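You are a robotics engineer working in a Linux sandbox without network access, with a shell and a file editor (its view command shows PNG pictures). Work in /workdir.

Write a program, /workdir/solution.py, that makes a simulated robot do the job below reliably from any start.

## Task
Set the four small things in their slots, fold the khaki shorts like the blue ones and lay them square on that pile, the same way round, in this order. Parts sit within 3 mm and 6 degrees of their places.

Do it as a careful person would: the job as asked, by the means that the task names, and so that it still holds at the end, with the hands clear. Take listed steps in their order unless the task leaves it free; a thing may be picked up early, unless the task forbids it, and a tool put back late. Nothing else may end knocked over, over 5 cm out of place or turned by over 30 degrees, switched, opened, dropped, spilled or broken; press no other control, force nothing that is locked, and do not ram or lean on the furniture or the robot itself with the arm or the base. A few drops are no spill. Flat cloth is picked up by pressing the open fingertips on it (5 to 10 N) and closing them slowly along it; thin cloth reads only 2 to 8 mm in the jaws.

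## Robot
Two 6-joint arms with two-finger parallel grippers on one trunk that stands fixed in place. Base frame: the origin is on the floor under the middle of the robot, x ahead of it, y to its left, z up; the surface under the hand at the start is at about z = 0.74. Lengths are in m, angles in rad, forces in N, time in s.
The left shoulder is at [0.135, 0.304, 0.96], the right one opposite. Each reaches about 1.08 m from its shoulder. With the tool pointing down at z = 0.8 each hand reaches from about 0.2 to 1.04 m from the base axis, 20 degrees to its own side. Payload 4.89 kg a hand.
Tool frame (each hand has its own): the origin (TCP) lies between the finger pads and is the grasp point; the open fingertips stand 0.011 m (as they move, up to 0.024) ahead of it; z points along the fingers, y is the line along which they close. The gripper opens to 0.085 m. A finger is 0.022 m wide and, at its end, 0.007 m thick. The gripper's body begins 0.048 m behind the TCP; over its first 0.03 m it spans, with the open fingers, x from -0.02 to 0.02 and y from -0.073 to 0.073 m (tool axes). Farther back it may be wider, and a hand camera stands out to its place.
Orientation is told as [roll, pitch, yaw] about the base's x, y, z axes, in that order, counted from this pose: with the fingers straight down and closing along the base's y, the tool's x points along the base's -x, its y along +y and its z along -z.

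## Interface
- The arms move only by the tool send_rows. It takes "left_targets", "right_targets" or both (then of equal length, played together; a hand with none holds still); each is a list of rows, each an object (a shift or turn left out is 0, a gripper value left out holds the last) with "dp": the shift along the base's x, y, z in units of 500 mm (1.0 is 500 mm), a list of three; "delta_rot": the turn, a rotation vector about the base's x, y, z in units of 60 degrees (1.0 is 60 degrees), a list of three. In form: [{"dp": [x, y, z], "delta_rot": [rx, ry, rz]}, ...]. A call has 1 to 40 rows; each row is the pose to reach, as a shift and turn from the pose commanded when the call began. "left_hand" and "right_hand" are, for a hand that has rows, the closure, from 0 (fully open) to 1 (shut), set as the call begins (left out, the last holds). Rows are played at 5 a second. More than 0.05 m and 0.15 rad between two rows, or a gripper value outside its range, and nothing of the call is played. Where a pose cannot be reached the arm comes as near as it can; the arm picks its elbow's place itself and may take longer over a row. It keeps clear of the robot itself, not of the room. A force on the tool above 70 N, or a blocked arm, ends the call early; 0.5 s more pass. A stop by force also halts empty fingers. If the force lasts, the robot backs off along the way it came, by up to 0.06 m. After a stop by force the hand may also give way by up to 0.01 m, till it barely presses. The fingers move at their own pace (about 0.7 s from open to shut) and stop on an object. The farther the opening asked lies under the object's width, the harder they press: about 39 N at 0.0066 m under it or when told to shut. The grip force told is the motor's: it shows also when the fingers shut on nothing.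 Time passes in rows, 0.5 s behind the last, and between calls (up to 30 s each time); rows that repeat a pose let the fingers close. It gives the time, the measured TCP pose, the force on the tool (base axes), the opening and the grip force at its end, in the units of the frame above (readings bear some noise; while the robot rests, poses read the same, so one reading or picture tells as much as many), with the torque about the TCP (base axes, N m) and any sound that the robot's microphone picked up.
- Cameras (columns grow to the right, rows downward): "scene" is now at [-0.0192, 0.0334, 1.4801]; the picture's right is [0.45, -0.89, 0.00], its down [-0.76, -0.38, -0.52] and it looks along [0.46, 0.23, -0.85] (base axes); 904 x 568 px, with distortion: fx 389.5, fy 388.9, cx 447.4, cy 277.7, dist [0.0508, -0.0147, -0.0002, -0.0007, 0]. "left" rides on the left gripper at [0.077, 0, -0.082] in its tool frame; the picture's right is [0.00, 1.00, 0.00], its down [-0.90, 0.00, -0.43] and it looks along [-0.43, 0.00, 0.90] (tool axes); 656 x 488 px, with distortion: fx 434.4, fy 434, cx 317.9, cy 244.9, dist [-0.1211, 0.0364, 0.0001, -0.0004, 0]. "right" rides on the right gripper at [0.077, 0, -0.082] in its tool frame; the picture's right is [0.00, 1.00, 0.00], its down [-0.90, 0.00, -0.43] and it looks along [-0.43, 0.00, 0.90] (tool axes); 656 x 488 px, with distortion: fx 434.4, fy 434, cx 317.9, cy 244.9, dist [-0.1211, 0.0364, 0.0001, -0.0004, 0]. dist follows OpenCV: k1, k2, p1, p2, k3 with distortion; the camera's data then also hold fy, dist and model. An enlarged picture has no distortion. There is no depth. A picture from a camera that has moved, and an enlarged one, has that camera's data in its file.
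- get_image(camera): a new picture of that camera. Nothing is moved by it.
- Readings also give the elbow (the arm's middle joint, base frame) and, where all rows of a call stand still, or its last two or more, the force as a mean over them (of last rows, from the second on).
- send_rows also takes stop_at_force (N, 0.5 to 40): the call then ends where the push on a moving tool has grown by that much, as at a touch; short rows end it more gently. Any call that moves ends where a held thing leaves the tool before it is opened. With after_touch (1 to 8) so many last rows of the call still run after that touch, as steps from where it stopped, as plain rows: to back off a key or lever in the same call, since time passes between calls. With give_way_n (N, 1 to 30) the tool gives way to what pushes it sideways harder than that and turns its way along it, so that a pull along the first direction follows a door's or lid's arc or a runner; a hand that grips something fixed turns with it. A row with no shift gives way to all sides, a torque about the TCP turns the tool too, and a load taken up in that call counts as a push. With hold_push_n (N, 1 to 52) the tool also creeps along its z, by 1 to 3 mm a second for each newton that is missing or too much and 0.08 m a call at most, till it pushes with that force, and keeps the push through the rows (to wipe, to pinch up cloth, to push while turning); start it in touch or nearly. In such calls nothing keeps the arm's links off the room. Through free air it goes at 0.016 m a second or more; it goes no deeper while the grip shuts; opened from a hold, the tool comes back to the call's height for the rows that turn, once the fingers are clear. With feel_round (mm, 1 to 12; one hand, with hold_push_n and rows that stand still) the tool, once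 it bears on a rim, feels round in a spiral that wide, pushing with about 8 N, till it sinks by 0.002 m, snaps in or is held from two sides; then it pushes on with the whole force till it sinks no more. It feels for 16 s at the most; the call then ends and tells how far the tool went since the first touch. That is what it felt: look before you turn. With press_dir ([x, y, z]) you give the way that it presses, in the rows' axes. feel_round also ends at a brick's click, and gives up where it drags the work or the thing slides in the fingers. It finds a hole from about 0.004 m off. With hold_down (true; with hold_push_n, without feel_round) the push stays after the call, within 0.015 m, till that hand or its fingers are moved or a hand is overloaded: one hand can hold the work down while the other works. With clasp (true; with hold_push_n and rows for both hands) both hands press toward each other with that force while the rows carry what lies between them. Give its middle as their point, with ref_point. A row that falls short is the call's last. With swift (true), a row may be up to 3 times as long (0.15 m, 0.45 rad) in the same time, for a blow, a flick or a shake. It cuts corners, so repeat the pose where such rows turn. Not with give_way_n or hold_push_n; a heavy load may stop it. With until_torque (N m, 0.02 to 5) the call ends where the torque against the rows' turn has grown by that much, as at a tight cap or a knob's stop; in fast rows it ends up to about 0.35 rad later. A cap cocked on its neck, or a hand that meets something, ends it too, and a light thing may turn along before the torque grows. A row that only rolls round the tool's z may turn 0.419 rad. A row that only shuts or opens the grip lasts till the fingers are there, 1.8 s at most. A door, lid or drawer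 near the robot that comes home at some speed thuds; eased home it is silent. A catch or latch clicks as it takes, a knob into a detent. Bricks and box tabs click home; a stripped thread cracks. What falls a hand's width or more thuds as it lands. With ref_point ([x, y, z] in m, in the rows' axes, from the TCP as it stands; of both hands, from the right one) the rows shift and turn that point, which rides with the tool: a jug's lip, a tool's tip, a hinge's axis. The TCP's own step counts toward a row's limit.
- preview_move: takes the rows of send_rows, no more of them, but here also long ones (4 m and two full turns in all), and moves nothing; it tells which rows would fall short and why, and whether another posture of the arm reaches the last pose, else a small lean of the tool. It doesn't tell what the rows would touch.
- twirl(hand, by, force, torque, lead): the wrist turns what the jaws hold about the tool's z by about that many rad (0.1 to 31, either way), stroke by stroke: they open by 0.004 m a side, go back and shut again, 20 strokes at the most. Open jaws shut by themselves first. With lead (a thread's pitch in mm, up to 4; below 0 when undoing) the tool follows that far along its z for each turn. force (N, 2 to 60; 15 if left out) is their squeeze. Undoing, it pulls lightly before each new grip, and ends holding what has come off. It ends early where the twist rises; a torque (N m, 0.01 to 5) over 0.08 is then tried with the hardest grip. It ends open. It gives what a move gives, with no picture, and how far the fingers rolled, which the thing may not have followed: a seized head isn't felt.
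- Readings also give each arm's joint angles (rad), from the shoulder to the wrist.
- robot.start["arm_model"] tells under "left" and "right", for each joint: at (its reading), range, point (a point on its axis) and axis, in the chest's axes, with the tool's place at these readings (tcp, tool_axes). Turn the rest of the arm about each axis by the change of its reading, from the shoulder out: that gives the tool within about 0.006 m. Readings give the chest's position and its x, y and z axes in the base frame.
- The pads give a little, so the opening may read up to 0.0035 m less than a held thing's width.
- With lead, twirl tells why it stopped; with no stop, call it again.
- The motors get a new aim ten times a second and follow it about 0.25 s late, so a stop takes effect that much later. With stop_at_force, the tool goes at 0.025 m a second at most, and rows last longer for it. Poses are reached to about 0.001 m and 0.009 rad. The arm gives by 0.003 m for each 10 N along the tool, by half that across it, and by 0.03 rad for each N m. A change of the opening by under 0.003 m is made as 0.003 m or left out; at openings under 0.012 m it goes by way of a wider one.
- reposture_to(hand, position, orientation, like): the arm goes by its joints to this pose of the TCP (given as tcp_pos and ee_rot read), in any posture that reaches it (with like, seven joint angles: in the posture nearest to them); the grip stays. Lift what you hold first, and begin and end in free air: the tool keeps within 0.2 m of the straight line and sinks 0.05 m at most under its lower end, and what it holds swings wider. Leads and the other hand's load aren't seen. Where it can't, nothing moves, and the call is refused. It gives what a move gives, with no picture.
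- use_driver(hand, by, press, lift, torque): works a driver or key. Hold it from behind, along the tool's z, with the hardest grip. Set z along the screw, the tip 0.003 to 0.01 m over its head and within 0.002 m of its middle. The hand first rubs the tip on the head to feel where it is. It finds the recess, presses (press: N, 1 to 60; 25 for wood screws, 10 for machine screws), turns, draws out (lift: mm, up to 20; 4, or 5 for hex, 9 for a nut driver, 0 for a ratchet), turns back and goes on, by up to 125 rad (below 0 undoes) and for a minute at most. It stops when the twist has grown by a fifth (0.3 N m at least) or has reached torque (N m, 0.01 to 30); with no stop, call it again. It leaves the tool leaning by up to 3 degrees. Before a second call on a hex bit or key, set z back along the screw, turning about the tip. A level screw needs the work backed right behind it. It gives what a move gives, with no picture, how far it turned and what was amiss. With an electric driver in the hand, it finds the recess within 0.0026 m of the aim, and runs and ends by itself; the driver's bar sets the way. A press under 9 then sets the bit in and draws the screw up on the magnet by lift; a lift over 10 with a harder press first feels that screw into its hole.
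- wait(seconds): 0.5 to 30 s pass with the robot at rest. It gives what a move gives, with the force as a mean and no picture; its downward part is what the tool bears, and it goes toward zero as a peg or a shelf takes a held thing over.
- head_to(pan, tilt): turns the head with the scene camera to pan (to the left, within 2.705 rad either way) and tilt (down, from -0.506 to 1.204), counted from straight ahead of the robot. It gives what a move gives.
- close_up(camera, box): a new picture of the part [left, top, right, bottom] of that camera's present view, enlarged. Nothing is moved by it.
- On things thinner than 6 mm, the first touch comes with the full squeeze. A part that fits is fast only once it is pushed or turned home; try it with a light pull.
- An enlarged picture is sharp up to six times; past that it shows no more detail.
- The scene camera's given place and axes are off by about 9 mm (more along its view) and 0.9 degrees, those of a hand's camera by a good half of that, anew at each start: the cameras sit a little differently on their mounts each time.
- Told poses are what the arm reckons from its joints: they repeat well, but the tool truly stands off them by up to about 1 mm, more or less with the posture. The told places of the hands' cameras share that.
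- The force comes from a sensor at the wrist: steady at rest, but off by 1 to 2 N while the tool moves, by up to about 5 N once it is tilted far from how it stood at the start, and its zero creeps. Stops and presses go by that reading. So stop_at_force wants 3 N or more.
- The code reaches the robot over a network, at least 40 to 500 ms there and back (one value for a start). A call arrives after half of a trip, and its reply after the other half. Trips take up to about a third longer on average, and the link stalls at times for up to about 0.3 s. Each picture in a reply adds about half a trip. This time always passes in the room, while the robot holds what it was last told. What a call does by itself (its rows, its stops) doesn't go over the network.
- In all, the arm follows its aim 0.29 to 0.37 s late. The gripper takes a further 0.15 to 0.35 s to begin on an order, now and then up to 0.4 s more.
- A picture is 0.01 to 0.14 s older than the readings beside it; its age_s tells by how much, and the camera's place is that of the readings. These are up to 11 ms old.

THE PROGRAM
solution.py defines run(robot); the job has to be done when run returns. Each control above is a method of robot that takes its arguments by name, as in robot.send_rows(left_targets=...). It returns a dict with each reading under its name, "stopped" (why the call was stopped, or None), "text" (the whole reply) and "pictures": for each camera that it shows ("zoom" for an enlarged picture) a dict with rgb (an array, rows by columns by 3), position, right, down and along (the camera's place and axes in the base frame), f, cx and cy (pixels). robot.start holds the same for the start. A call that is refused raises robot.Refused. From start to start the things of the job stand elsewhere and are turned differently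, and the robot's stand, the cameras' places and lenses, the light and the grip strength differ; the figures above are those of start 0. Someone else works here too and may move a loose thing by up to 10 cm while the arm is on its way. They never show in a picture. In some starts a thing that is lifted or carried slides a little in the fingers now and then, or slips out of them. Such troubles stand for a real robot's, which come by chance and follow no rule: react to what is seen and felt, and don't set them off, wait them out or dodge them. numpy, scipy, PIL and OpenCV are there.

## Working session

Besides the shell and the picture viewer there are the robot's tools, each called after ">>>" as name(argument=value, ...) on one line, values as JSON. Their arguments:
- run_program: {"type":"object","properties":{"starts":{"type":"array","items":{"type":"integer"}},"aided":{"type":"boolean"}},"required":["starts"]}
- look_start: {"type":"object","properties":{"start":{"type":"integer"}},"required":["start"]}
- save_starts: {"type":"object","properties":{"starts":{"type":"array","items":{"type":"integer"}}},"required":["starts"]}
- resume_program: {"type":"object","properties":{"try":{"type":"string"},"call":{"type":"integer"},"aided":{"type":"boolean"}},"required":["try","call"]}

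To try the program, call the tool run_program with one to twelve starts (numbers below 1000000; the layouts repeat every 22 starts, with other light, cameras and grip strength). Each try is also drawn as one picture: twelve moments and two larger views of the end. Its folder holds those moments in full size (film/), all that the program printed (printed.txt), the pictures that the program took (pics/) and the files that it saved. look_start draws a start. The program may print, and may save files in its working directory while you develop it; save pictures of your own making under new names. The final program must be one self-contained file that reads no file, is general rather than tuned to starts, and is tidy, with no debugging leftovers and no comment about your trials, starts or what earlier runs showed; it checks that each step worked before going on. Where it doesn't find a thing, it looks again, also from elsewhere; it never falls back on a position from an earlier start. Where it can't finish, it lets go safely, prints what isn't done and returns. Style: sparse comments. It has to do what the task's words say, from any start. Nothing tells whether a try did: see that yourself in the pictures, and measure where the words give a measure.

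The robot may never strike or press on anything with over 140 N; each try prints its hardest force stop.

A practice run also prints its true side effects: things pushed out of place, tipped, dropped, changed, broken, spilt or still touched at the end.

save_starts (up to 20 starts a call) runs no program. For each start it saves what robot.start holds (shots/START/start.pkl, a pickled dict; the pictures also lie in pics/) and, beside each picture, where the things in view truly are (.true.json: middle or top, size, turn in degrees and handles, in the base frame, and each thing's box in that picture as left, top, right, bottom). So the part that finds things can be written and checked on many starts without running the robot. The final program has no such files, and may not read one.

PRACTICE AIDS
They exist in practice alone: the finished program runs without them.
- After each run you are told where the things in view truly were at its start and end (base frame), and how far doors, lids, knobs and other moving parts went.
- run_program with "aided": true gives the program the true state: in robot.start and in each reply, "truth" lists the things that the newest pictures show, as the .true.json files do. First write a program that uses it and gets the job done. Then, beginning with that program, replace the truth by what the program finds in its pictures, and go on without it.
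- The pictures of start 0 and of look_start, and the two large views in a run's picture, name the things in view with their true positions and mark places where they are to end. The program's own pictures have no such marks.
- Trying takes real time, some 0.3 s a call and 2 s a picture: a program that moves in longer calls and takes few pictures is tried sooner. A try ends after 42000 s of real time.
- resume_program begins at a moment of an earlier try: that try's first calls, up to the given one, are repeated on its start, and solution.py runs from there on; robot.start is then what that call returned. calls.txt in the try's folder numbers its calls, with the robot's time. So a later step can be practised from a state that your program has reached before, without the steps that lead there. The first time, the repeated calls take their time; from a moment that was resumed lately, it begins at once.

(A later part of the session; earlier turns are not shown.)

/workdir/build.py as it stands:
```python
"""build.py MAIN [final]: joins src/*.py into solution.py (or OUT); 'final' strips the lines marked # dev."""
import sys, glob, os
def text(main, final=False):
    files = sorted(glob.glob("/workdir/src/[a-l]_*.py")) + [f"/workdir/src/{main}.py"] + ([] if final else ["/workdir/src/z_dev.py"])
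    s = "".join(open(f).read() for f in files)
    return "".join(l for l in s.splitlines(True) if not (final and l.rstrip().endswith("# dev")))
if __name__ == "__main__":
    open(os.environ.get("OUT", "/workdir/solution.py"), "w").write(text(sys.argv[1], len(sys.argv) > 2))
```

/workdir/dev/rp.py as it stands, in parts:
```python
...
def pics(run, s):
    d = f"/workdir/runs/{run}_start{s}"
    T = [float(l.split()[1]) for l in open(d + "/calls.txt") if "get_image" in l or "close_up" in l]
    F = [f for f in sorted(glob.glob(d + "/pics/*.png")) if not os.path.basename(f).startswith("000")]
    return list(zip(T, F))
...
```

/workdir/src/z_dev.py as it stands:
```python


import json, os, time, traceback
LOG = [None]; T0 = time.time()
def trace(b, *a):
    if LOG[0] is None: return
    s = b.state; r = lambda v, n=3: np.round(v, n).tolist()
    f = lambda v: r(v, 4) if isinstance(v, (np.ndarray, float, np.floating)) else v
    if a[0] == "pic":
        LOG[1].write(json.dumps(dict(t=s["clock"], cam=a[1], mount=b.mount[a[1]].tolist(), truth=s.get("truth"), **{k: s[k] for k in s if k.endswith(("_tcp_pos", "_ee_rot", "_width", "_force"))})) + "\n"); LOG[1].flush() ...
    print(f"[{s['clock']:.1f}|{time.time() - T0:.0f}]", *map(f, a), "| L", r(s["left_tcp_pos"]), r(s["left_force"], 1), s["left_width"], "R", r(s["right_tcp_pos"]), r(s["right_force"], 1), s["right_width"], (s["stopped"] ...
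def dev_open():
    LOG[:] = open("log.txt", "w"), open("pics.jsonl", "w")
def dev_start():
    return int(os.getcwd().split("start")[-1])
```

>>> run_program(starts=[22,24,26,30,23,34,35,37,38,39,40,42], aided=true)

```text
start 22: the program ran to its end; ended at 261 s after 200 calls; force stops 0; side effects: none; picture: runs/012_start22/film.png
truly, at the start (base frame, m): sorting magnet middle [0.279, -0.094, 0.757], turned -13.0 degrees; yellow chalk middle [0.361, 0.138, 0.761], turned 65.0 degrees; insulating tape middle [0.283, -0.015, 0.761], turned -90.0 degrees; rubbing stone middle [0.353, -0.047, 0.762], turned 94.0 degrees; khaki work shorts middle [0.359, 0.504, 0.775], its own corners (two of the hem, then the upper outer ends) [[0.407, 0.49, 0.741], [0.4, 0.611, 0.741], [0.291, 0.62, 0.744], [0.267, 0.472, 0.743]], the middle of its top edge [0.338, 0.576, 0.741], 17% lying open; slotted caddy middle [0.473, 0.03, 0.759], turned -90.0 degrees; small board middle [0.395, 0.03, 0.746], turned -90.0 degrees
truly, at the end (base frame, m): sorting magnet middle [0.279, -0.094, 0.757], turned -13.0 degrees; yellow chalk middle [0.442, -0.016, 0.769], turned -90.0 degrees; insulating tape middle [0.498, 0.079, 0.769], turned -60.0 degrees; rubbing stone middle [0.499, -0.015, 0.77], turned 90.0 degrees; small board middle [0.395, 0.03, 0.746], turned -90.0 degrees; slotted caddy middle [0.473, 0.03, 0.759], turned -90.0 degrees
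todo ['magnet']

start 24: the program ran to its end; ended at 198 s after 177 calls; force stops 0; side effects: none; picture: runs/012_start24/film.png
truly, at the start (base frame, m): sorting magnet middle [0.358, 0.008, 0.758], turned 102.0 degrees; yellow chalk middle [0.337, 0.255, 0.757], turned 130.0 degrees; insulating tape middle [0.25, 0.029, 0.759], turned 82.0 degrees; rubbing stone middle [0.291, 0.135, 0.762], turned -146.0 degrees; khaki work shorts middle [0.359, 0.604, 0.775], its own corners (two of the hem, then the upper outer ends) [[0.407, 0.59, 0.741], [0.4, 0.711, 0.741], [0.291, 0.72, 0.744], [0.267, 0.572, 0.743]], the middle of its top edge [0.338, 0.676, 0.741], 17% lying open; slotted caddy middle [0.473, 0.13, 0.759], turned -90.0 degrees; small board middle [0.395, 0.13, 0.746], turned -90.0 degrees
truly, at the end (base frame, m): sorting magnet middle [0.441, 0.186, 0.77], turned 90.0 degrees; yellow chalk middle [0.44, 0.085, 0.769], turned 90.0 degrees; insulating tape middle [0.498, 0.18, 0.769], turned -148.0 degrees; rubbing stone middle [0.497, 0.084, 0.77], turned 90.0 degrees; khaki work shorts middle [0.359, 0.604, 0.775], its own corners (two of the hem, then the upper outer ends) [[0.407, 0.59, 0.741], [0.4, 0.711, 0.741], [0.291, 0.72, 0.744], [0.267, 0.572, 0.743]], the middle of its top edge [0.338, 0.676, 0.741], 17% lying open; slotted caddy middle [0.473, 0.13, 0.759], turned -90.0 degrees; small board middle [0.395, 0.13, 0.746], turned -90.0 degrees
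todo []

start 26: the program ran to its end; ended at 148 s after 107 calls; force stops 0; side effects: none; picture: runs/012_start26/film.png
truly, at the start (base frame, m): sorting magnet middle [0.652, 0.243, 0.758], turned -126.0 degrees; yellow chalk middle [0.624, 0.159, 0.749], turned 99.0 degrees; insulating tape middle [0.683, 0.085, 0.761], turned -90.0 degrees; rubbing stone middle [0.753, 0.25, 0.759], turned 154.0 degrees; khaki work shorts middle [0.789, -0.128, 0.775], its own corners (two of the hem, then the upper outer ends) [[0.78, -0.177, 0.741], [0.901, -0.158, 0.741], [0.899, -0.049, 0.744], [0.749, -0.039, 0.743]], the middle of its top edge [0.859, -0.1, 0.741], 18% lying open
truly, at the end (base frame, m): sorting magnet middle [0.841, 0.185, 0.77], turned 90.0 degrees; yellow chalk middle [0.841, 0.085, 0.769], turned 90.0 degrees; insulating tape middle [0.899, 0.18, 0.769], turned -65.0 degrees; rubbing stone middle [0.899, 0.085, 0.77], turned 90.0 degrees; khaki work shorts middle [0.789, -0.128, 0.775], its own corners (two of the hem, then the upper outer ends) [[0.78, -0.177, 0.741], [0.901, -0.158, 0.741], [0.899, -0.049, 0.744], [0.749, -0.039, 0.743]], the middle of its top edge [0.859, -0.1, 0.741], 18% lying open; slotted caddy middle [0.873, 0.13, 0.759], turned -90.0 degrees; small board middle [0.795, 0.13, 0.746], turned -90.0 degrees
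todo []

start 30: the program ran to its end; ended at 138 s after 102 calls; force stops 0; side effects: none; picture: runs/012_start30/film.png
truly, at the start (base frame, m): sorting magnet middle [0.326, 0.186, 0.762], turned -167.0 degrees; yellow chalk middle [0.43, 0.176, 0.761], turned -81.0 degrees; insulating tape middle [0.303, 0.074, 0.761], turned 113.0 degrees; rubbing stone middle [0.304, -0.045, 0.755], turned -10.0 degrees; khaki work shorts middle [0.409, 0.554, 0.775], its own corners (two of the hem, then the upper outer ends) [[0.457, 0.54, 0.741], [0.45, 0.661, 0.741], [0.341, 0.67, 0.744], [0.317, 0.522, 0.743]], the middle of its top edge [0.388, 0.626, 0.741], 17% lying open; slotted caddy middle [0.523, 0.08, 0.759], turned -90.0 degrees; small board middle [0.445, 0.08, 0.746], turned -90.0 degrees
truly, at the end (base frame, m): sorting magnet middle [0.491, 0.134, 0.77], turned -90.0 degrees; yellow chalk middle [0.492, 0.035, 0.769], turned -90.0 degrees; insulating tape middle [0.548, 0.129, 0.769], turned 129.0 degrees; rubbing stone middle [0.548, 0.035, 0.77], turned -90.0 degrees; khaki work shorts middle [0.409, 0.554, 0.775], its own corners (two of the hem, then the upper outer ends) [[0.457, 0.54, 0.741], [0.45, 0.661, 0.741], [0.341, 0.67, 0.744], [0.317, 0.522, 0.743]], the middle of its top edge [0.388, 0.626, 0.741], 17% lying open; slotted caddy middle [0.523, 0.08, 0.759], turned -90.0 degrees; small board middle [0.445, 0.08, 0.746], turned -90.0 degrees
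todo []

start 23: the program ran to its end; ended at 150 s after 117 calls; force stops 0; side effects: none; picture: runs/012_start23/film.png
truly, at the start (base frame, m): sorting magnet middle [0.459, -0.03, 0.762], turned -78.0 degrees; yellow chalk middle [0.512, 0.16, 0.749], turned -175.0 degrees; insulating tape middle [0.387, -0.066, 0.761], turned 30.0 degrees; rubbing stone middle [0.396, 0.067, 0.762], turned 42.0 degrees; khaki work shorts middle [0.459, 0.504, 0.775], its own corners (two of the hem, then the upper outer ends) [[0.507, 0.49, 0.741], [0.5, 0.611, 0.741], [0.391, 0.62, 0.744], [0.367, 0.472, 0.743]], the middle of its top edge [0.438, 0.576, 0.741], 17% lying open; slotted caddy middle [0.573, 0.03, 0.759], turned -90.0 degrees; small board middle [0.495, 0.03, 0.746], turned -90.0 degrees
truly, at the end (base frame, m): sorting magnet middle [0.541, 0.084, 0.77], turned -90.0 degrees; yellow chalk middle [0.54, -0.016, 0.769], turned 90.0 degrees; insulating tape middle [0.599, 0.08, 0.769], turned 45.0 degrees; rubbing stone middle [0.598, -0.016, 0.77], turned -90.0 degrees; khaki work shorts middle [0.459, 0.504, 0.775], its own corners (two of the hem, then the upper outer ends) [[0.507, 0.49, 0.741], [0.5, 0.611, 0.741], [0.391, 0.62, 0.744], [0.367, 0.472, 0.743]], the middle of its top edge [0.438, 0.576, 0.741], 17% lying open; slotted caddy middle [0.573, 0.03, 0.759], turned -90.0 degrees; small board middle [0.495, 0.03, 0.746], turned -90.0 degrees
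todo []

start 34: the program ran to its end; ended at 92 s after 78 calls; force stops 0; side effects: none; picture: runs/012_start34/film.png
truly, at the start (base frame, m): sorting magnet middle [0.796, -0.01, 0.762], turned -12.0 degrees; yellow chalk middle [0.826, 0.063, 0.761], turned 72.0 degrees; insulating tape middle [0.712, 0.004, 0.761], turned -136.0 degrees; rubbing stone middle [0.705, 0.133, 0.762], turned 132.0 degrees; khaki work shorts middle [0.782, -0.186, 0.775], its own corners (two of the hem, then the upper outer ends) [[0.768, -0.234, 0.741], [0.89, -0.226, 0.741], [0.898, -0.117, 0.744], [0.749, -0.094, 0.743]], the middle of its top edge [0.853, -0.164, 0.741], 17% lying open
truly, at the end (base frame, m): sorting magnet middle [0.89, 0.134, 0.773], turned 90.0 degrees; yellow chalk middle [0.891, 0.035, 0.769], turned 90.0 degrees; insulating tape middle [0.947, 0.129, 0.769], turned -112.0 degrees; rubbing stone middle [0.948, 0.035, 0.77], turned 90.0 degrees; khaki work shorts middle [0.782, -0.186, 0.775], its own corners (two of the hem, then the upper outer ends) [[0.768, -0.234, 0.741], [0.89, -0.226, 0.741], [0.898, -0.117, 0.744], [0.749, -0.094, 0.743]], the middle of its top edge [0.853, -0.164, 0.741], 17% lying open; slotted caddy middle [0.923, 0.08, 0.759], turned -90.0 degrees; small board middle [0.845, 0.08, 0.746], turned -90.0 degrees
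todo []

start 35: the program ran to its end; ended at 117 s after 98 calls; force stops 0; side effects: none; picture: runs/012_start35/film.png
truly, at the start (base frame, m): sorting magnet middle [0.369, 0.015, 0.761], turned 46.0 degrees; yellow chalk middle [0.359, 0.18, 0.761], turned -98.0 degrees; insulating tape middle [0.283, 0.085, 0.761], turned -90.0 degrees; rubbing stone middle [0.251, 0.173, 0.762], turned -125.0 degrees; khaki work shorts middle [0.359, 0.604, 0.775], its own corners (two of the hem, then the upper outer ends) [[0.407, 0.59, 0.741], [0.4, 0.711, 0.741], [0.291, 0.72, 0.744], [0.267, 0.572, 0.743]], the middle of its top edge [0.338, 0.676, 0.741], 17% lying open; slotted caddy middle [0.473, 0.13, 0.759], turned -90.0 degrees; small board middle [0.395, 0.13, 0.746], turned -90.0 degrees
truly, at the end (base frame, m): sorting magnet middle [0.441, 0.184, 0.77], turned 90.0 degrees; yellow chalk middle [0.442, 0.085, 0.769], turned -90.0 degrees; insulating tape middle [0.498, 0.179, 0.769], turned -40.0 degrees; rubbing stone middle [0.498, 0.083, 0.773], turned 90.0 degrees; khaki work shorts middle [0.359, 0.604, 0.775], its own corners (two of the hem, then the upper outer ends) [[0.407, 0.59, 0.741], [0.4, 0.711, 0.741], [0.291, 0.72, 0.744], [0.267, 0.572, 0.743]], the middle of its top edge [0.338, 0.676, 0.741], 17% lying open; slotted caddy middle [0.473, 0.13, 0.759], turned -90.0 degrees; small board middle [0.395, 0.13, 0.746], turned -90.0 degrees
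todo []

start 37: the program ran to its end; ended at 145 s after 90 calls; force stops 0; side effects: none; picture: runs/012_start37/film.png
truly, at the start (base frame, m): sorting magnet middle [0.755, 0.127, 0.762], turned -84.0 degrees; yellow chalk middle [0.809, 0.13, 0.761], turned -98.0 degrees; insulating tape middle [0.709, 0.031, 0.761], turned -36.0 degrees; rubbing stone middle [0.667, 0.145, 0.752], turned -85.0 degrees; khaki work shorts middle [0.798, -0.177, 0.775], its own corners (two of the hem, then the upper outer ends) [[0.783, -0.225, 0.741], [0.905, -0.221, 0.741], [0.917, -0.113, 0.744], [0.77, -0.084, 0.743]], the middle of its top edge [0.871, -0.158, 0.741], 17% lying open; small board middle [0.845, 0.08, 0.746], turned -90.0 degrees; slotted caddy middle [0.923, 0.08, 0.759], turned -90.0 degrees
truly, at the end (base frame, m): sorting magnet middle [0.891, 0.134, 0.77], turned -90.0 degrees; yellow chalk middle [0.892, 0.035, 0.769], turned -90.0 degrees; insulating tape middle [0.948, 0.131, 0.769], turned -5.0 degrees; rubbing stone middle [0.947, 0.035, 0.77], turned -90.0 degrees; khaki work shorts middle [0.798, -0.177, 0.775], its own corners (two of the hem, then the upper outer ends) [[0.783, -0.225, 0.741], [0.905, -0.221, 0.741], [0.917, -0.113, 0.744], [0.77, -0.084, 0.743]], the middle of its top edge [0.871, -0.158, 0.741], 17% lying open; slotted caddy middle [0.923, 0.08, 0.759], turned -90.0 degrees; small board middle [0.845, 0.08, 0.746], turned -90.0 degrees
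todo []

start 38: the program ran to its end; ended at 132 s after 90 calls; force stops 0; side effects: none; picture: runs/012_start38/film.png
truly, at the start (base frame, m): sorting magnet middle [0.64, 0.038, 0.762], turned -47.0 degrees; yellow chalk middle [0.616, 0.214, 0.749], turned 21.0 degrees; insulating tape middle [0.646, 0.115, 0.761], turned 69.0 degrees; rubbing stone middle [0.707, 0.214, 0.752], turned -5.0 degrees; khaki work shorts middle [0.697, -0.192, 0.775], its own corners (two of the hem, then the upper outer ends) [[0.688, -0.241, 0.741], [0.809, -0.222, 0.741], [0.807, -0.114, 0.744], [0.658, -0.103, 0.743]], the middle of its top edge [0.767, -0.164, 0.741], 18% lying open; small board middle [0.745, 0.08, 0.746], turned -90.0 degrees; slotted caddy middle [0.823, 0.08, 0.759], turned -90.0 degrees
truly, at the end (base frame, m): sorting magnet middle [0.791, 0.136, 0.77], turned -90.0 degrees; yellow chalk middle [0.792, 0.035, 0.769], turned 90.0 degrees; insulating tape middle [0.848, 0.131, 0.769], turned 87.0 degrees; rubbing stone middle [0.848, 0.035, 0.77], turned 90.0 degrees; khaki work shorts middle [0.697, -0.192, 0.775], its own corners (two of the hem, then the upper outer ends) [[0.688, -0.241, 0.741], [0.809, -0.222, 0.741], [0.807, -0.114, 0.744], [0.658, -0.103, 0.743]], the middle of its top edge [0.767, -0.164, 0.741], 18% lying open; slotted caddy middle [0.823, 0.08, 0.759], turned -90.0 degrees; small board middle [0.745, 0.08, 0.746], turned -90.0 degrees
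todo []

start 39: the program ran to its end; ended at 127 s after 98 calls; force stops 0; side effects: none; picture: runs/012_start39/film.png
truly, at the start (base frame, m): sorting magnet middle [0.392, -0.061, 0.756], turned -3.0 degrees; yellow chalk middle [0.461, 0.172, 0.761], turned -94.0 degrees; insulating tape middle [0.444, 0.079, 0.761], turned 126.0 degrees; rubbing stone middle [0.352, 0.164, 0.762], turned -18.0 degrees; khaki work shorts middle [0.461, 0.596, 0.775], its own corners (two of the hem, then the upper outer ends) [[0.413, 0.61, 0.741], [0.42, 0.489, 0.741], [0.529, 0.48, 0.744], [0.553, 0.628, 0.743]], the middle of its top edge [0.482, 0.524, 0.741], 17% lying open; small board middle [0.495, 0.08, 0.746], turned -90.0 degrees; slotted caddy middle [0.573, 0.08, 0.759], turned -90.0 degrees
truly, at the end (base frame, m): sorting magnet middle [0.541, 0.134, 0.77], turned 90.0 degrees; yellow chalk middle [0.541, 0.034, 0.769], turned -90.0 degrees; insulating tape middle [0.598, 0.13, 0.769], turned 116.0 degrees; rubbing stone middle [0.598, 0.034, 0.77], turned -90.0 degrees; khaki work shorts middle [0.461, 0.596, 0.775], its own corners (two of the hem, then the upper outer ends) [[0.413, 0.61, 0.741], [0.42, 0.489, 0.741], [0.529, 0.48, 0.744], [0.553, 0.628, 0.743]], the middle of its top edge [0.482, 0.524, 0.741], 17% lying open; slotted caddy middle [0.573, 0.08, 0.759], turned -90.0 degrees; small board middle [0.495, 0.08, 0.746], turned -90.0 degrees
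todo []

start 40: the program ran to its end; ended at 134 s after 90 calls; force stops 0; side effects: none; picture: runs/012_start40/film.png
truly, at the start (base frame, m): sorting magnet middle [0.48, 0.025, 0.762], turned -84.0 degrees; yellow chalk middle [0.326, 0.139, 0.749], turned -90.0 degrees; insulating tape middle [0.341, 0.034, 0.758], turned 1.0 degrees; rubbing stone middle [0.406, 0.139, 0.762], turned 169.0 degrees; khaki work shorts middle [0.459, 0.604, 0.775], its own corners (two of the hem, then the upper outer ends) [[0.507, 0.59, 0.741], [0.499, 0.711, 0.741], [0.391, 0.721, 0.744], [0.367, 0.572, 0.743]], the middle of its top edge [0.437, 0.676, 0.741], 17% lying open; small board middle [0.495, 0.13, 0.746], turned -90.0 degrees; slotted caddy middle [0.573, 0.13, 0.759], turned -90.0 degrees
truly, at the end (base frame, m): sorting magnet middle [0.541, 0.185, 0.77], turned -90.0 degrees; yellow chalk middle [0.541, 0.085, 0.769], turned -90.0 degrees; insulating tape middle [0.597, 0.18, 0.769], turned 102.0 degrees; rubbing stone middle [0.598, 0.085, 0.77], turned 90.0 degrees; khaki work shorts middle [0.459, 0.604, 0.775], its own corners (two of the hem, then the upper outer ends) [[0.507, 0.59, 0.741], [0.499, 0.711, 0.741], [0.391, 0.721, 0.744], [0.367, 0.572, 0.743]], the middle of its top edge [0.437, 0.676, 0.741], 17% lying open; slotted caddy middle [0.573, 0.13, 0.759], turned -90.0 degrees; small board middle [0.495, 0.13, 0.746], turned -90.0 degrees
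todo []

start 42: the program ran to its end; ended at 129 s after 102 calls; force stops 0; side effects: none; picture: runs/012_start42/film.png
truly, at the start (base frame, m): sorting magnet middle [0.346, -0.059, 0.756], turned 15.0 degrees; yellow chalk middle [0.4, 0.179, 0.761], turned -121.0 degrees; insulating tape middle [0.385, 0.043, 0.761], turned -73.0 degrees; rubbing stone middle [0.309, 0.13, 0.762], turned -84.0 degrees; khaki work shorts middle [0.411, 0.596, 0.775], its own corners (two of the hem, then the upper outer ends) [[0.363, 0.61, 0.741], [0.37, 0.489, 0.741], [0.479, 0.48, 0.744], [0.503, 0.628, 0.743]], the middle of its top edge [0.432, 0.524, 0.741], 17% lying open; slotted caddy middle [0.523, 0.08, 0.759], turned -90.0 degrees; small board middle [0.445, 0.08, 0.746], turned -90.0 degrees
truly, at the end (base frame, m): sorting magnet middle [0.491, 0.134, 0.77], turned 90.0 degrees; yellow chalk middle [0.491, 0.035, 0.769], turned 90.0 degrees; insulating tape middle [0.548, 0.129, 0.769], turned -63.0 degrees; rubbing stone middle [0.548, 0.034, 0.77], turned -90.0 degrees; khaki work shorts middle [0.411, 0.596, 0.775], its own corners (two of the hem, then the upper outer ends) [[0.363, 0.61, 0.741], [0.37, 0.489, 0.741], [0.479, 0.48, 0.744], [0.503, 0.628, 0.743]], the middle of its top edge [0.432, 0.524, 0.741], 17% lying open; slotted caddy middle [0.523, 0.08, 0.759], turned -90.0 degrees; small board middle [0.445, 0.08, 0.746], turned -90.0 degrees
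todo []
```

```bash
cd /workdir
grep -c . runs/012_*/log.txt | tr '\n' ' '; grep -h -E "ASTRAY|STOPPED|Error" runs/012_*/log.txt | cut -c1-220 | head -20
```

```text
runs/012_start22/log.txt:105 runs/012_start23/log.txt:50 runs/012_start24/log.txt:78 runs/012_start26/log.txt:43 runs/012_start30/log.txt:42 runs/012_start34/log.txt:31 runs/012_start35/log.txt:40 runs/012_start37/log.txt:37 runs/012_start38/log.txt:36 runs/012_start39/log.txt:40 runs/012_start40/log.txt:36 runs/012_start42/log.txt:42 [91.0|264] ASTRAY left [0.2694, -0.1275, 0.7922] 0.3043 | L [0.271, -0.118, 0.846] [0.5, 1.5, -0.6] 0.0563 R [0.42, -0.6, 1.13] [-0.2, 0.0, -0.3] 0.0851 
[109.8|313] ASTRAY left [0.2752, -0.1194, 0.7932] 0.0471 | L [0.274, -0.122, 0.842] [0.5, 2.1, -0.2] 0.0563 R [0.42, -0.6, 1.13] [-0.8, -0.5, -0.6] 0.0851 
[128.7|360] ASTRAY left [0.2708, -0.1301, 0.7899] 0.3424 | L [0.275, -0.118, 0.846] [1.3, 2.1, -0.8] 0.0563 R [0.42, -0.6, 1.13] [-0.4, 0.4, 0.5] 0.0851 
[147.6|399] ASTRAY left [0.2723, -0.1229, 0.7927] 0.1451 | L [0.272, -0.121, 0.844] [0.5, 1.8, -0.4] 0.0563 R [0.42, -0.6, 1.13] [-0.4, -0.6, -0.3] 0.0851 
[166.8|436] ASTRAY left [0.2745, -0.1195, 0.7944] 0.0487 | L [0.273, -0.122, 0.842] [1.0, 1.8, 0.0] 0.0563 R [0.42, -0.6, 1.13] [-0.7, 1.1, 0.9] 0.0851 
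[179.5|460] ASTRAY left [0.2736, -0.1205, 0.7957] 0.0649 | L [0.273, -0.121, 0.843] [1.3, 2.1, -0.6] 0.0563 R [0.42, -0.6, 1.13] [-0.6, 0.1, 0.1] 0.0851 
[198.3|498] ASTRAY left [0.2747, -0.1195, 0.7946] 0.0423 | L [0.274, -0.122, 0.843] [1.2, 1.9, -0.3] 0.0563 R [0.42, -0.6, 1.13] [-1.0, 0.4, 0.2] 0.0851 
[217.3|541] ASTRAY left [0.2712, -0.1292, 0.7904] 0.3104 | L [0.275, -0.118, 0.846] [1.0, 1.5, -0.6] 0.0563 R [0.42, -0.6, 1.13] [-0.1, 0.2, -0.5] 0.0851 
[235.5|583] ASTRAY left [0.272, -0.1241, 0.7929] 0.1744 | L [0.271, -0.12, 0.845] [0.9, 1.7, -0.4] 0.0563 R [0.42, -0.6, 1.13] [-0.4, -0.2, -0.5] 0.0851 
[254.3|629] ASTRAY left [0.2749, -0.1186, 0.7944] 0.0137 | L [0.274, -0.123, 0.842] [0.8, 2.3, -0.3] 0.0563 R [0.42, -0.6, 1.13] [-0.7, 0.3, -0.5] 0.0851 
[120.6|337] ASTRAY left [0.7671, 0.0772, 0.8687] 1.9018 | L [0.769, 0.062, 0.828] [0.8, 0.0, -1.8] 0.0851 R [0.42, -0.6, 1.13] [-0.2, 0.5, 0.0] 0.0851 
```

```bash
cd /workdir; f(){ grep -E "$2" runs/012_start$1/log.txt | sed 's/ | L \[[^]]*\] \(\[[^]]*\]\) \([0-9.]*\) R.*0\.08[0-9]* / F\1 \2 /' | cut -c1-170; }; echo 34; f 34 "magnet|lowered"; echo 35; f 35 "stone|lowered"; echo 26; f 26 "." | tail -12; echo 24; f 24 "fit|lowered|gripped"; grep -h lowered runs/012*/log.txt | sed 's/.*lowered \[[^,]*,[^,]*, \([^]]*\)\].*/\1/' | sort -n | tr '\n' ' '
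```

```text
34
[14.7|44] spot magnet [0.8048, -0.0206, 0.768] 0.2110999971628189 F[0.7, -0.1, -1.1] 0.0851 
[27.2|79] lowered [0.0, 0.0004, -0.0009] F[-0.3, 0.2, 0.8] 0.0602 stopped in row 6 (left hand): the force on the tool changed by as much as was asked; the c
[36.2|105] fit magnet [0.795, -0.0106, 0.7642] -11.861 1.2472 0.7797 F[0.0, -0.3, -0.2] 0.0851 
[36.2|105] plan magnet [0.795, -0.0106, 0.7842] [0.8899, 0.1344, 0.7932] 0.04 [0.0, 0.0, -1.0] [0.0, 0.0, -1.0] F[0.0, -0.3, -0.2] 0.0851 
[46.8|137] lowered [0.0003, -0.0002, 0.0058] F[-0.3, 0.0, 0.8] 0.04 stopped in row 5 (left hand): the force on the tool changed by as much as was asked; the c
[52.5|153] fit magnet [0.891, 0.1336, 0.77] 91.324 3.4949 1.5942 F[0.3, -0.3, -0.2] 0.0851 
[67.0|195] lowered [-0.0001, -0.0001, -0.0009] F[-0.5, -0.2, 1.2] 0.0701 stopped in row 6 (left hand): the force on the tool changed by as much as was asked; the c
[86.4|251] lowered [-0.0, -0.0008, -0.0004] F[-0.4, 0.4, 0.7] 0.0557 stopped in row 6 (left hand): the force on the tool changed by as much as was asked; the c
35
[15.1|48] spot stone [0.2513, 0.172, 0.768] 0.2944999933242798 F[1.5, -1.2, -0.8] 0.0851 
[27.8|87] lowered [0.0002, -0.0002, -0.0012] F[0.3, -0.3, 0.6] 0.018 stopped in row 6 (left hand): the force on the tool changed by as much as was asked; the c
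[53.6|166] lowered [0.0003, 0.0002, -0.0008] F[0.4, -0.6, 0.5] 0.0552 stopped in row 6 (left hand): the force on the tool changed by as much as was asked; the c
[63.1|194] fit stone [0.2515, 0.1718, 0.7626] 54.6016 1.5214 0.723 F[0.0, -1.7, -0.4] 0.0851 
[63.1|194] plan stone [0.2515, 0.1718, 0.7852] [0.4985, 0.084, 0.7942] 0.025 [0.0, 0.0, -1.0] [0.0, 0.0, -1.0] F[0.0, -1.7, -0.4] 0.0851 
[74.5|228] lowered [-0.0003, -0.0001, 0.0062] F[1.2, -0.4, 0.2] 0.0249 stopped in row 5 (left hand): the force on the tool changed by as much as was asked; the c
[80.8|247] fit stone [0.4985, 0.0827, 0.7724] 92.114 1.4715 1.1839 F[0.5, -0.7, 0.0] 0.0851 
[94.2|293] lowered [-0.0001, 0.0, 0.0016] F[-0.2, -0.2, 0.7] 0.04 stopped in row 6 (left hand): the force on the tool changed by as much as was asked; the c
[110.4|352] lowered [-0.0001, 0.0003, -0.0013] F[0.2, -1.2, 0.3] 0.04 stopped in row 6 (left hand): the force on the tool changed by as much as was asked; the c
26
[107.3|332] fit magnet [0.6477, 0.2427, 0.7576] -123.747 34.3082 0.9493 F[0.0, -0.2, 0.4] 0.0851 
[107.3|332] plan magnet [0.637, 0.2492, 0.7759] [0.7236, 0.1297, 0.7842] 0.04 [0.4798, -0.2958, -0.826] [-0.0, -0.0, -1.0] F[0.0, -0.2, 0.4] 0.0851 
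[116.9|357] gripped 0.04 F[0.2, 0.3, 0.5] 0.0399 
[120.6|375] carried F[-0.7, 0.6, -0.4] 0.0399 
[122.8|385] lowered [0.0008, 0.0002, 0.0015] F[-0.3, 0.2, 1.5] 0.0399 stopped in row 6 (left hand): the force on the tool changed by as much as was asked; the c
[129.8|406] fit magnet [0.7263, 0.1297, 0.7621] 89.9649 2.1696 0.9567 F[0.1, 0.3, 0.7] 0.0851 
[129.8|406] plan magnet [0.7263, 0.1297, 0.7842] [0.8417, 0.1849, 0.7932] 0.04 [0.0, 0.0, -1.0] [0.0, 0.0, -1.0] F[0.1, 0.3, 0.7] 0.0851 
[136.5|425] gripped 0.04 F[-0.3, 0.2, 1.0] 0.0399 
[138.5|432] carried F[-0.6, 0.9, -0.5] 0.0399 
[140.8|442] lowered [-0.0007, 0.0, -0.001] F[-0.6, 0.3, 1.4] 0.0399 
[147.6|458] fit magnet [0.8417, 0.1852, 0.7685] 88.7432 2.9289 1.3745 F[-0.8, 0.0, 0.2] 0.0851 
[147.6|458] done [] F[-0.8, 0.0, 0.2] 0.0851 
24
[17.1|58] fit stone [0.2908, 0.1346, 0.7629] -145.5297 2.3658 0.6438 F[-0.4, 0.5, -0.4] 0.0851 
[23.6|76] gripped 0.025 F[0.5, -0.1, -0.5] 0.0248 
[29.0|94] lowered [-0.0002, 0.0004, -0.0008] F[-0.3, 0.4, -0.1] 0.0248 stopped in row 6 (left hand): the force on the tool changed by as much as was asked; the c
[35.3|114] fit stone [0.497, 0.0846, 0.7674] 90.2705 0.6183 0.7397 F[-0.3, -0.7, -0.6] 0.0849 
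[38.8|125] fit stone [0.4967, 0.0845, 0.7701] 90.1434 1.593 0.6925 F[-0.4, -0.2, -0.6] 0.0849 
[41.9|134] fit chalk [0.3381, 0.2553, 0.7543] 132.1274 9.8394 0.748 F[-0.2, -0.2, -0.3] 0.0849 
[47.5|149] gripped 0.018 F[-1.1, 0.3, 1.4] 0.0196 
[53.8|168] fit chalk [0.3266, 0.1271, 0.7552] 143.5651 82.5427 2.5066 F[0.1, 0.3, -0.4] 0.0849 
[58.8|185] fit chalk [0.3369, 0.2554, 0.757] 132.8521 16.5728 0.7293 F[-0.2, 0.4, -0.2] 0.0849 
[65.3|204] gripped 0.018 F[-0.7, 0.2, -0.2] 0.0179 
[69.5|219] lowered [0.0003, -0.0004, -0.0002] F[1.0, -0.2, 0.2] 0.0179 stopped in row 6 (left hand): the force on the tool changed by as much as was asked; the c
[75.8|237] fit chalk [0.3224, 0.1301, 0.7609] 90.2527 2.1168 0.7179 F[-0.1, 0.5, -0.6] 0.0851 
[80.9|250] gripped 0.018 F[-0.3, 0.5, 2.7] 0.0179 
[85.0|266] lowered [-0.0003, -0.0001, -0.0008] F[-0.2, 0.4, -0.1] 0.0179 stopped in row 6 (left hand): the force on the tool changed by as much as was asked; the c
[91.6|285] fit chalk [0.4396, 0.0847, 0.7668] 90.272 1.7166 0.7903 F[-0.9, 0.2, -0.3] 0.0851 
[94.9|296] fit chalk [0.4397, 0.0847, 0.7659] 90.2555 0.5702 0.7935 F[-0.4, -0.1, -0.6] 0.0851 
[98.3|307] fit chalk [0.4399, 0.0848, 0.7663] 90.5901 1.5733 0.8036 F[-0.3, 0.3, -0.8] 0.0851 
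[101.5|319] fit chalk [0.44, 0.0847, 0.7664] 90.276 1.0093 0.7833 F[0.1, 0.5, -0.3] 0.0851 
[105.0|330] fit chalk [0.4397, 0.0847, 0.7667] 90.1781 2.1155 0.6459 F[0.0, 0.0, -0.8] 0.0851 
[107.8|340] fit magnet [0.3574, 0.0074, 0.7582] 101.5529 23.9342 0.5394 F[-0.4, 0.2, -0.8] 0.0851 
[114.1|357] gripped 0.04 F[-0.2, -1.3, -1.2] 0.04 
[118.2|377] lowered [0.0002, -0.0002, 0.0012] F[0.1, -0.1, -0.9] 0.04 stopped in row 6 (left hand): the force on the tool changed by as much as was asked; the c
[124.2|395] fit magnet [0.323, 0.1298, 0.7622] 89.6905 1.0856 0.7311 F[-0.7, 0.3, -0.3] 0.0851 
[130.0|411] gripped 0.04 F[0.3, 0.5, -0.2] 0.04 
[134.2|427] lowered [0.0004, 0.0007, -0.001] F[0.0, 0.2, -0.6] 0.04 stopped in row 6 (left hand): the force on the tool changed by as much as was asked; the c
[140.7|445] fit magnet [0.441, 0.1856, 0.769] 90.3512 3.2895 1.1155 F[-0.1, -0.2, -0.7] 0.0851 
[144.5|455] fit tape [0.2495, 0.0282, 0.7581] 172.9089 19.7749 0.1945 F[-0.6, 0.1, -0.3] 0.0851 
[149.5|465] gripped 0.056 F[0.0, 0.5, -0.5] 0.0557 
[154.3|479] lowered [-0.0001, -0.0005, 0.0002] F[-0.4, -0.4, -0.5] 0.0557 stopped in row 6 (left hand): the force on the tool changed by as much as was asked; the c
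[160.3|491] fit tape [0.3215, 0.1296, 0.7618] 53.0188 0.1079 0.3018 F[-0.1, 0.1, -0.4] 0.0849 
[165.5|501] gripped 0.056 F[-0.4, -0.1, 0.4] 0.0559 
[169.8|512] lowered [-0.0, 0.0002, -0.0011] F[-0.3, 0.5, 1.5] 0.0559 
[175.5|525] fit tape [0.4979, 0.1803, 0.7691] 115.5757 0.6215 0.3624 F[-0.1, 0.2, -0.2] 0.0851 
[178.3|532] fit chalk [0.4397, 0.0845, 0.7665] 90.8537 2.5908 0.9026 F[-0.5, 0.2, -0.4] 0.0851 
[181.6|540] fit chalk [0.4398, 0.0847, 0.767] 90.7226 2.1435 0.9003 F[-0.1, 0.1, -0.1] 0.0851 
[185.1|548] fit chalk [0.4399, 0.0848, 0.7666] 90.0218 0.9897 0.6981 F[0.3, 0.0, -0.4] 0.0851 
[188.5|556] fit chalk [0.4401, 0.0845, 0.7663] 90.3407 0.7796 0.6927 F[-0.2, -0.1, -0.2] 0.0851 
[191.3|564] fit chalk [0.4398, 0.0848, 0.7668] 90.7862 1.9166 0.7948 F[-1.1, 0.3, -0.3] 0.0851 
[194.7|574] fit chalk [0.4398, 0.0847, 0.7659] 90.2732 1.7238 0.8343 F[-0.4, 0.1, 0.2] 0.0851 
[198.1|585] fit chalk [0.4397, 0.085, 0.7677] 90.5769 2.0856 0.7524 F[-0.4, 0.3, -0.4] 0.0851 
-0.0015 -0.0015 -0.0014 -0.0014 -0.0014 -0.0014 -0.0013 -0.0013 -0.0012 -0.0012 -0.0011 -0.0011 -0.0011 -0.0011 -0.0011 -0.001 -0.001 -0.001 -0.001 -0.0009 -0.0009 -0.0009 -0.0009 -0.0009 -0.0009 -0.0008 -0.0008 -0.0008 -0.0008 -0.0008 -0.0008 -0.0008 -0.0008 -0.0007 -0.0007 -0.0007 -0.0007 -0.0007 -0.0006 -0.0006 -0.0006 -0.0005 -0.0005 -0.0004 -0.0004 -0.0003 -0.0002 0.0002 0.0008 0.0012 0.0012 0.0015 0.0016 0.0019 0.0023 0.0028 0.0058 0.0059 0.0062 0.0064 
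```

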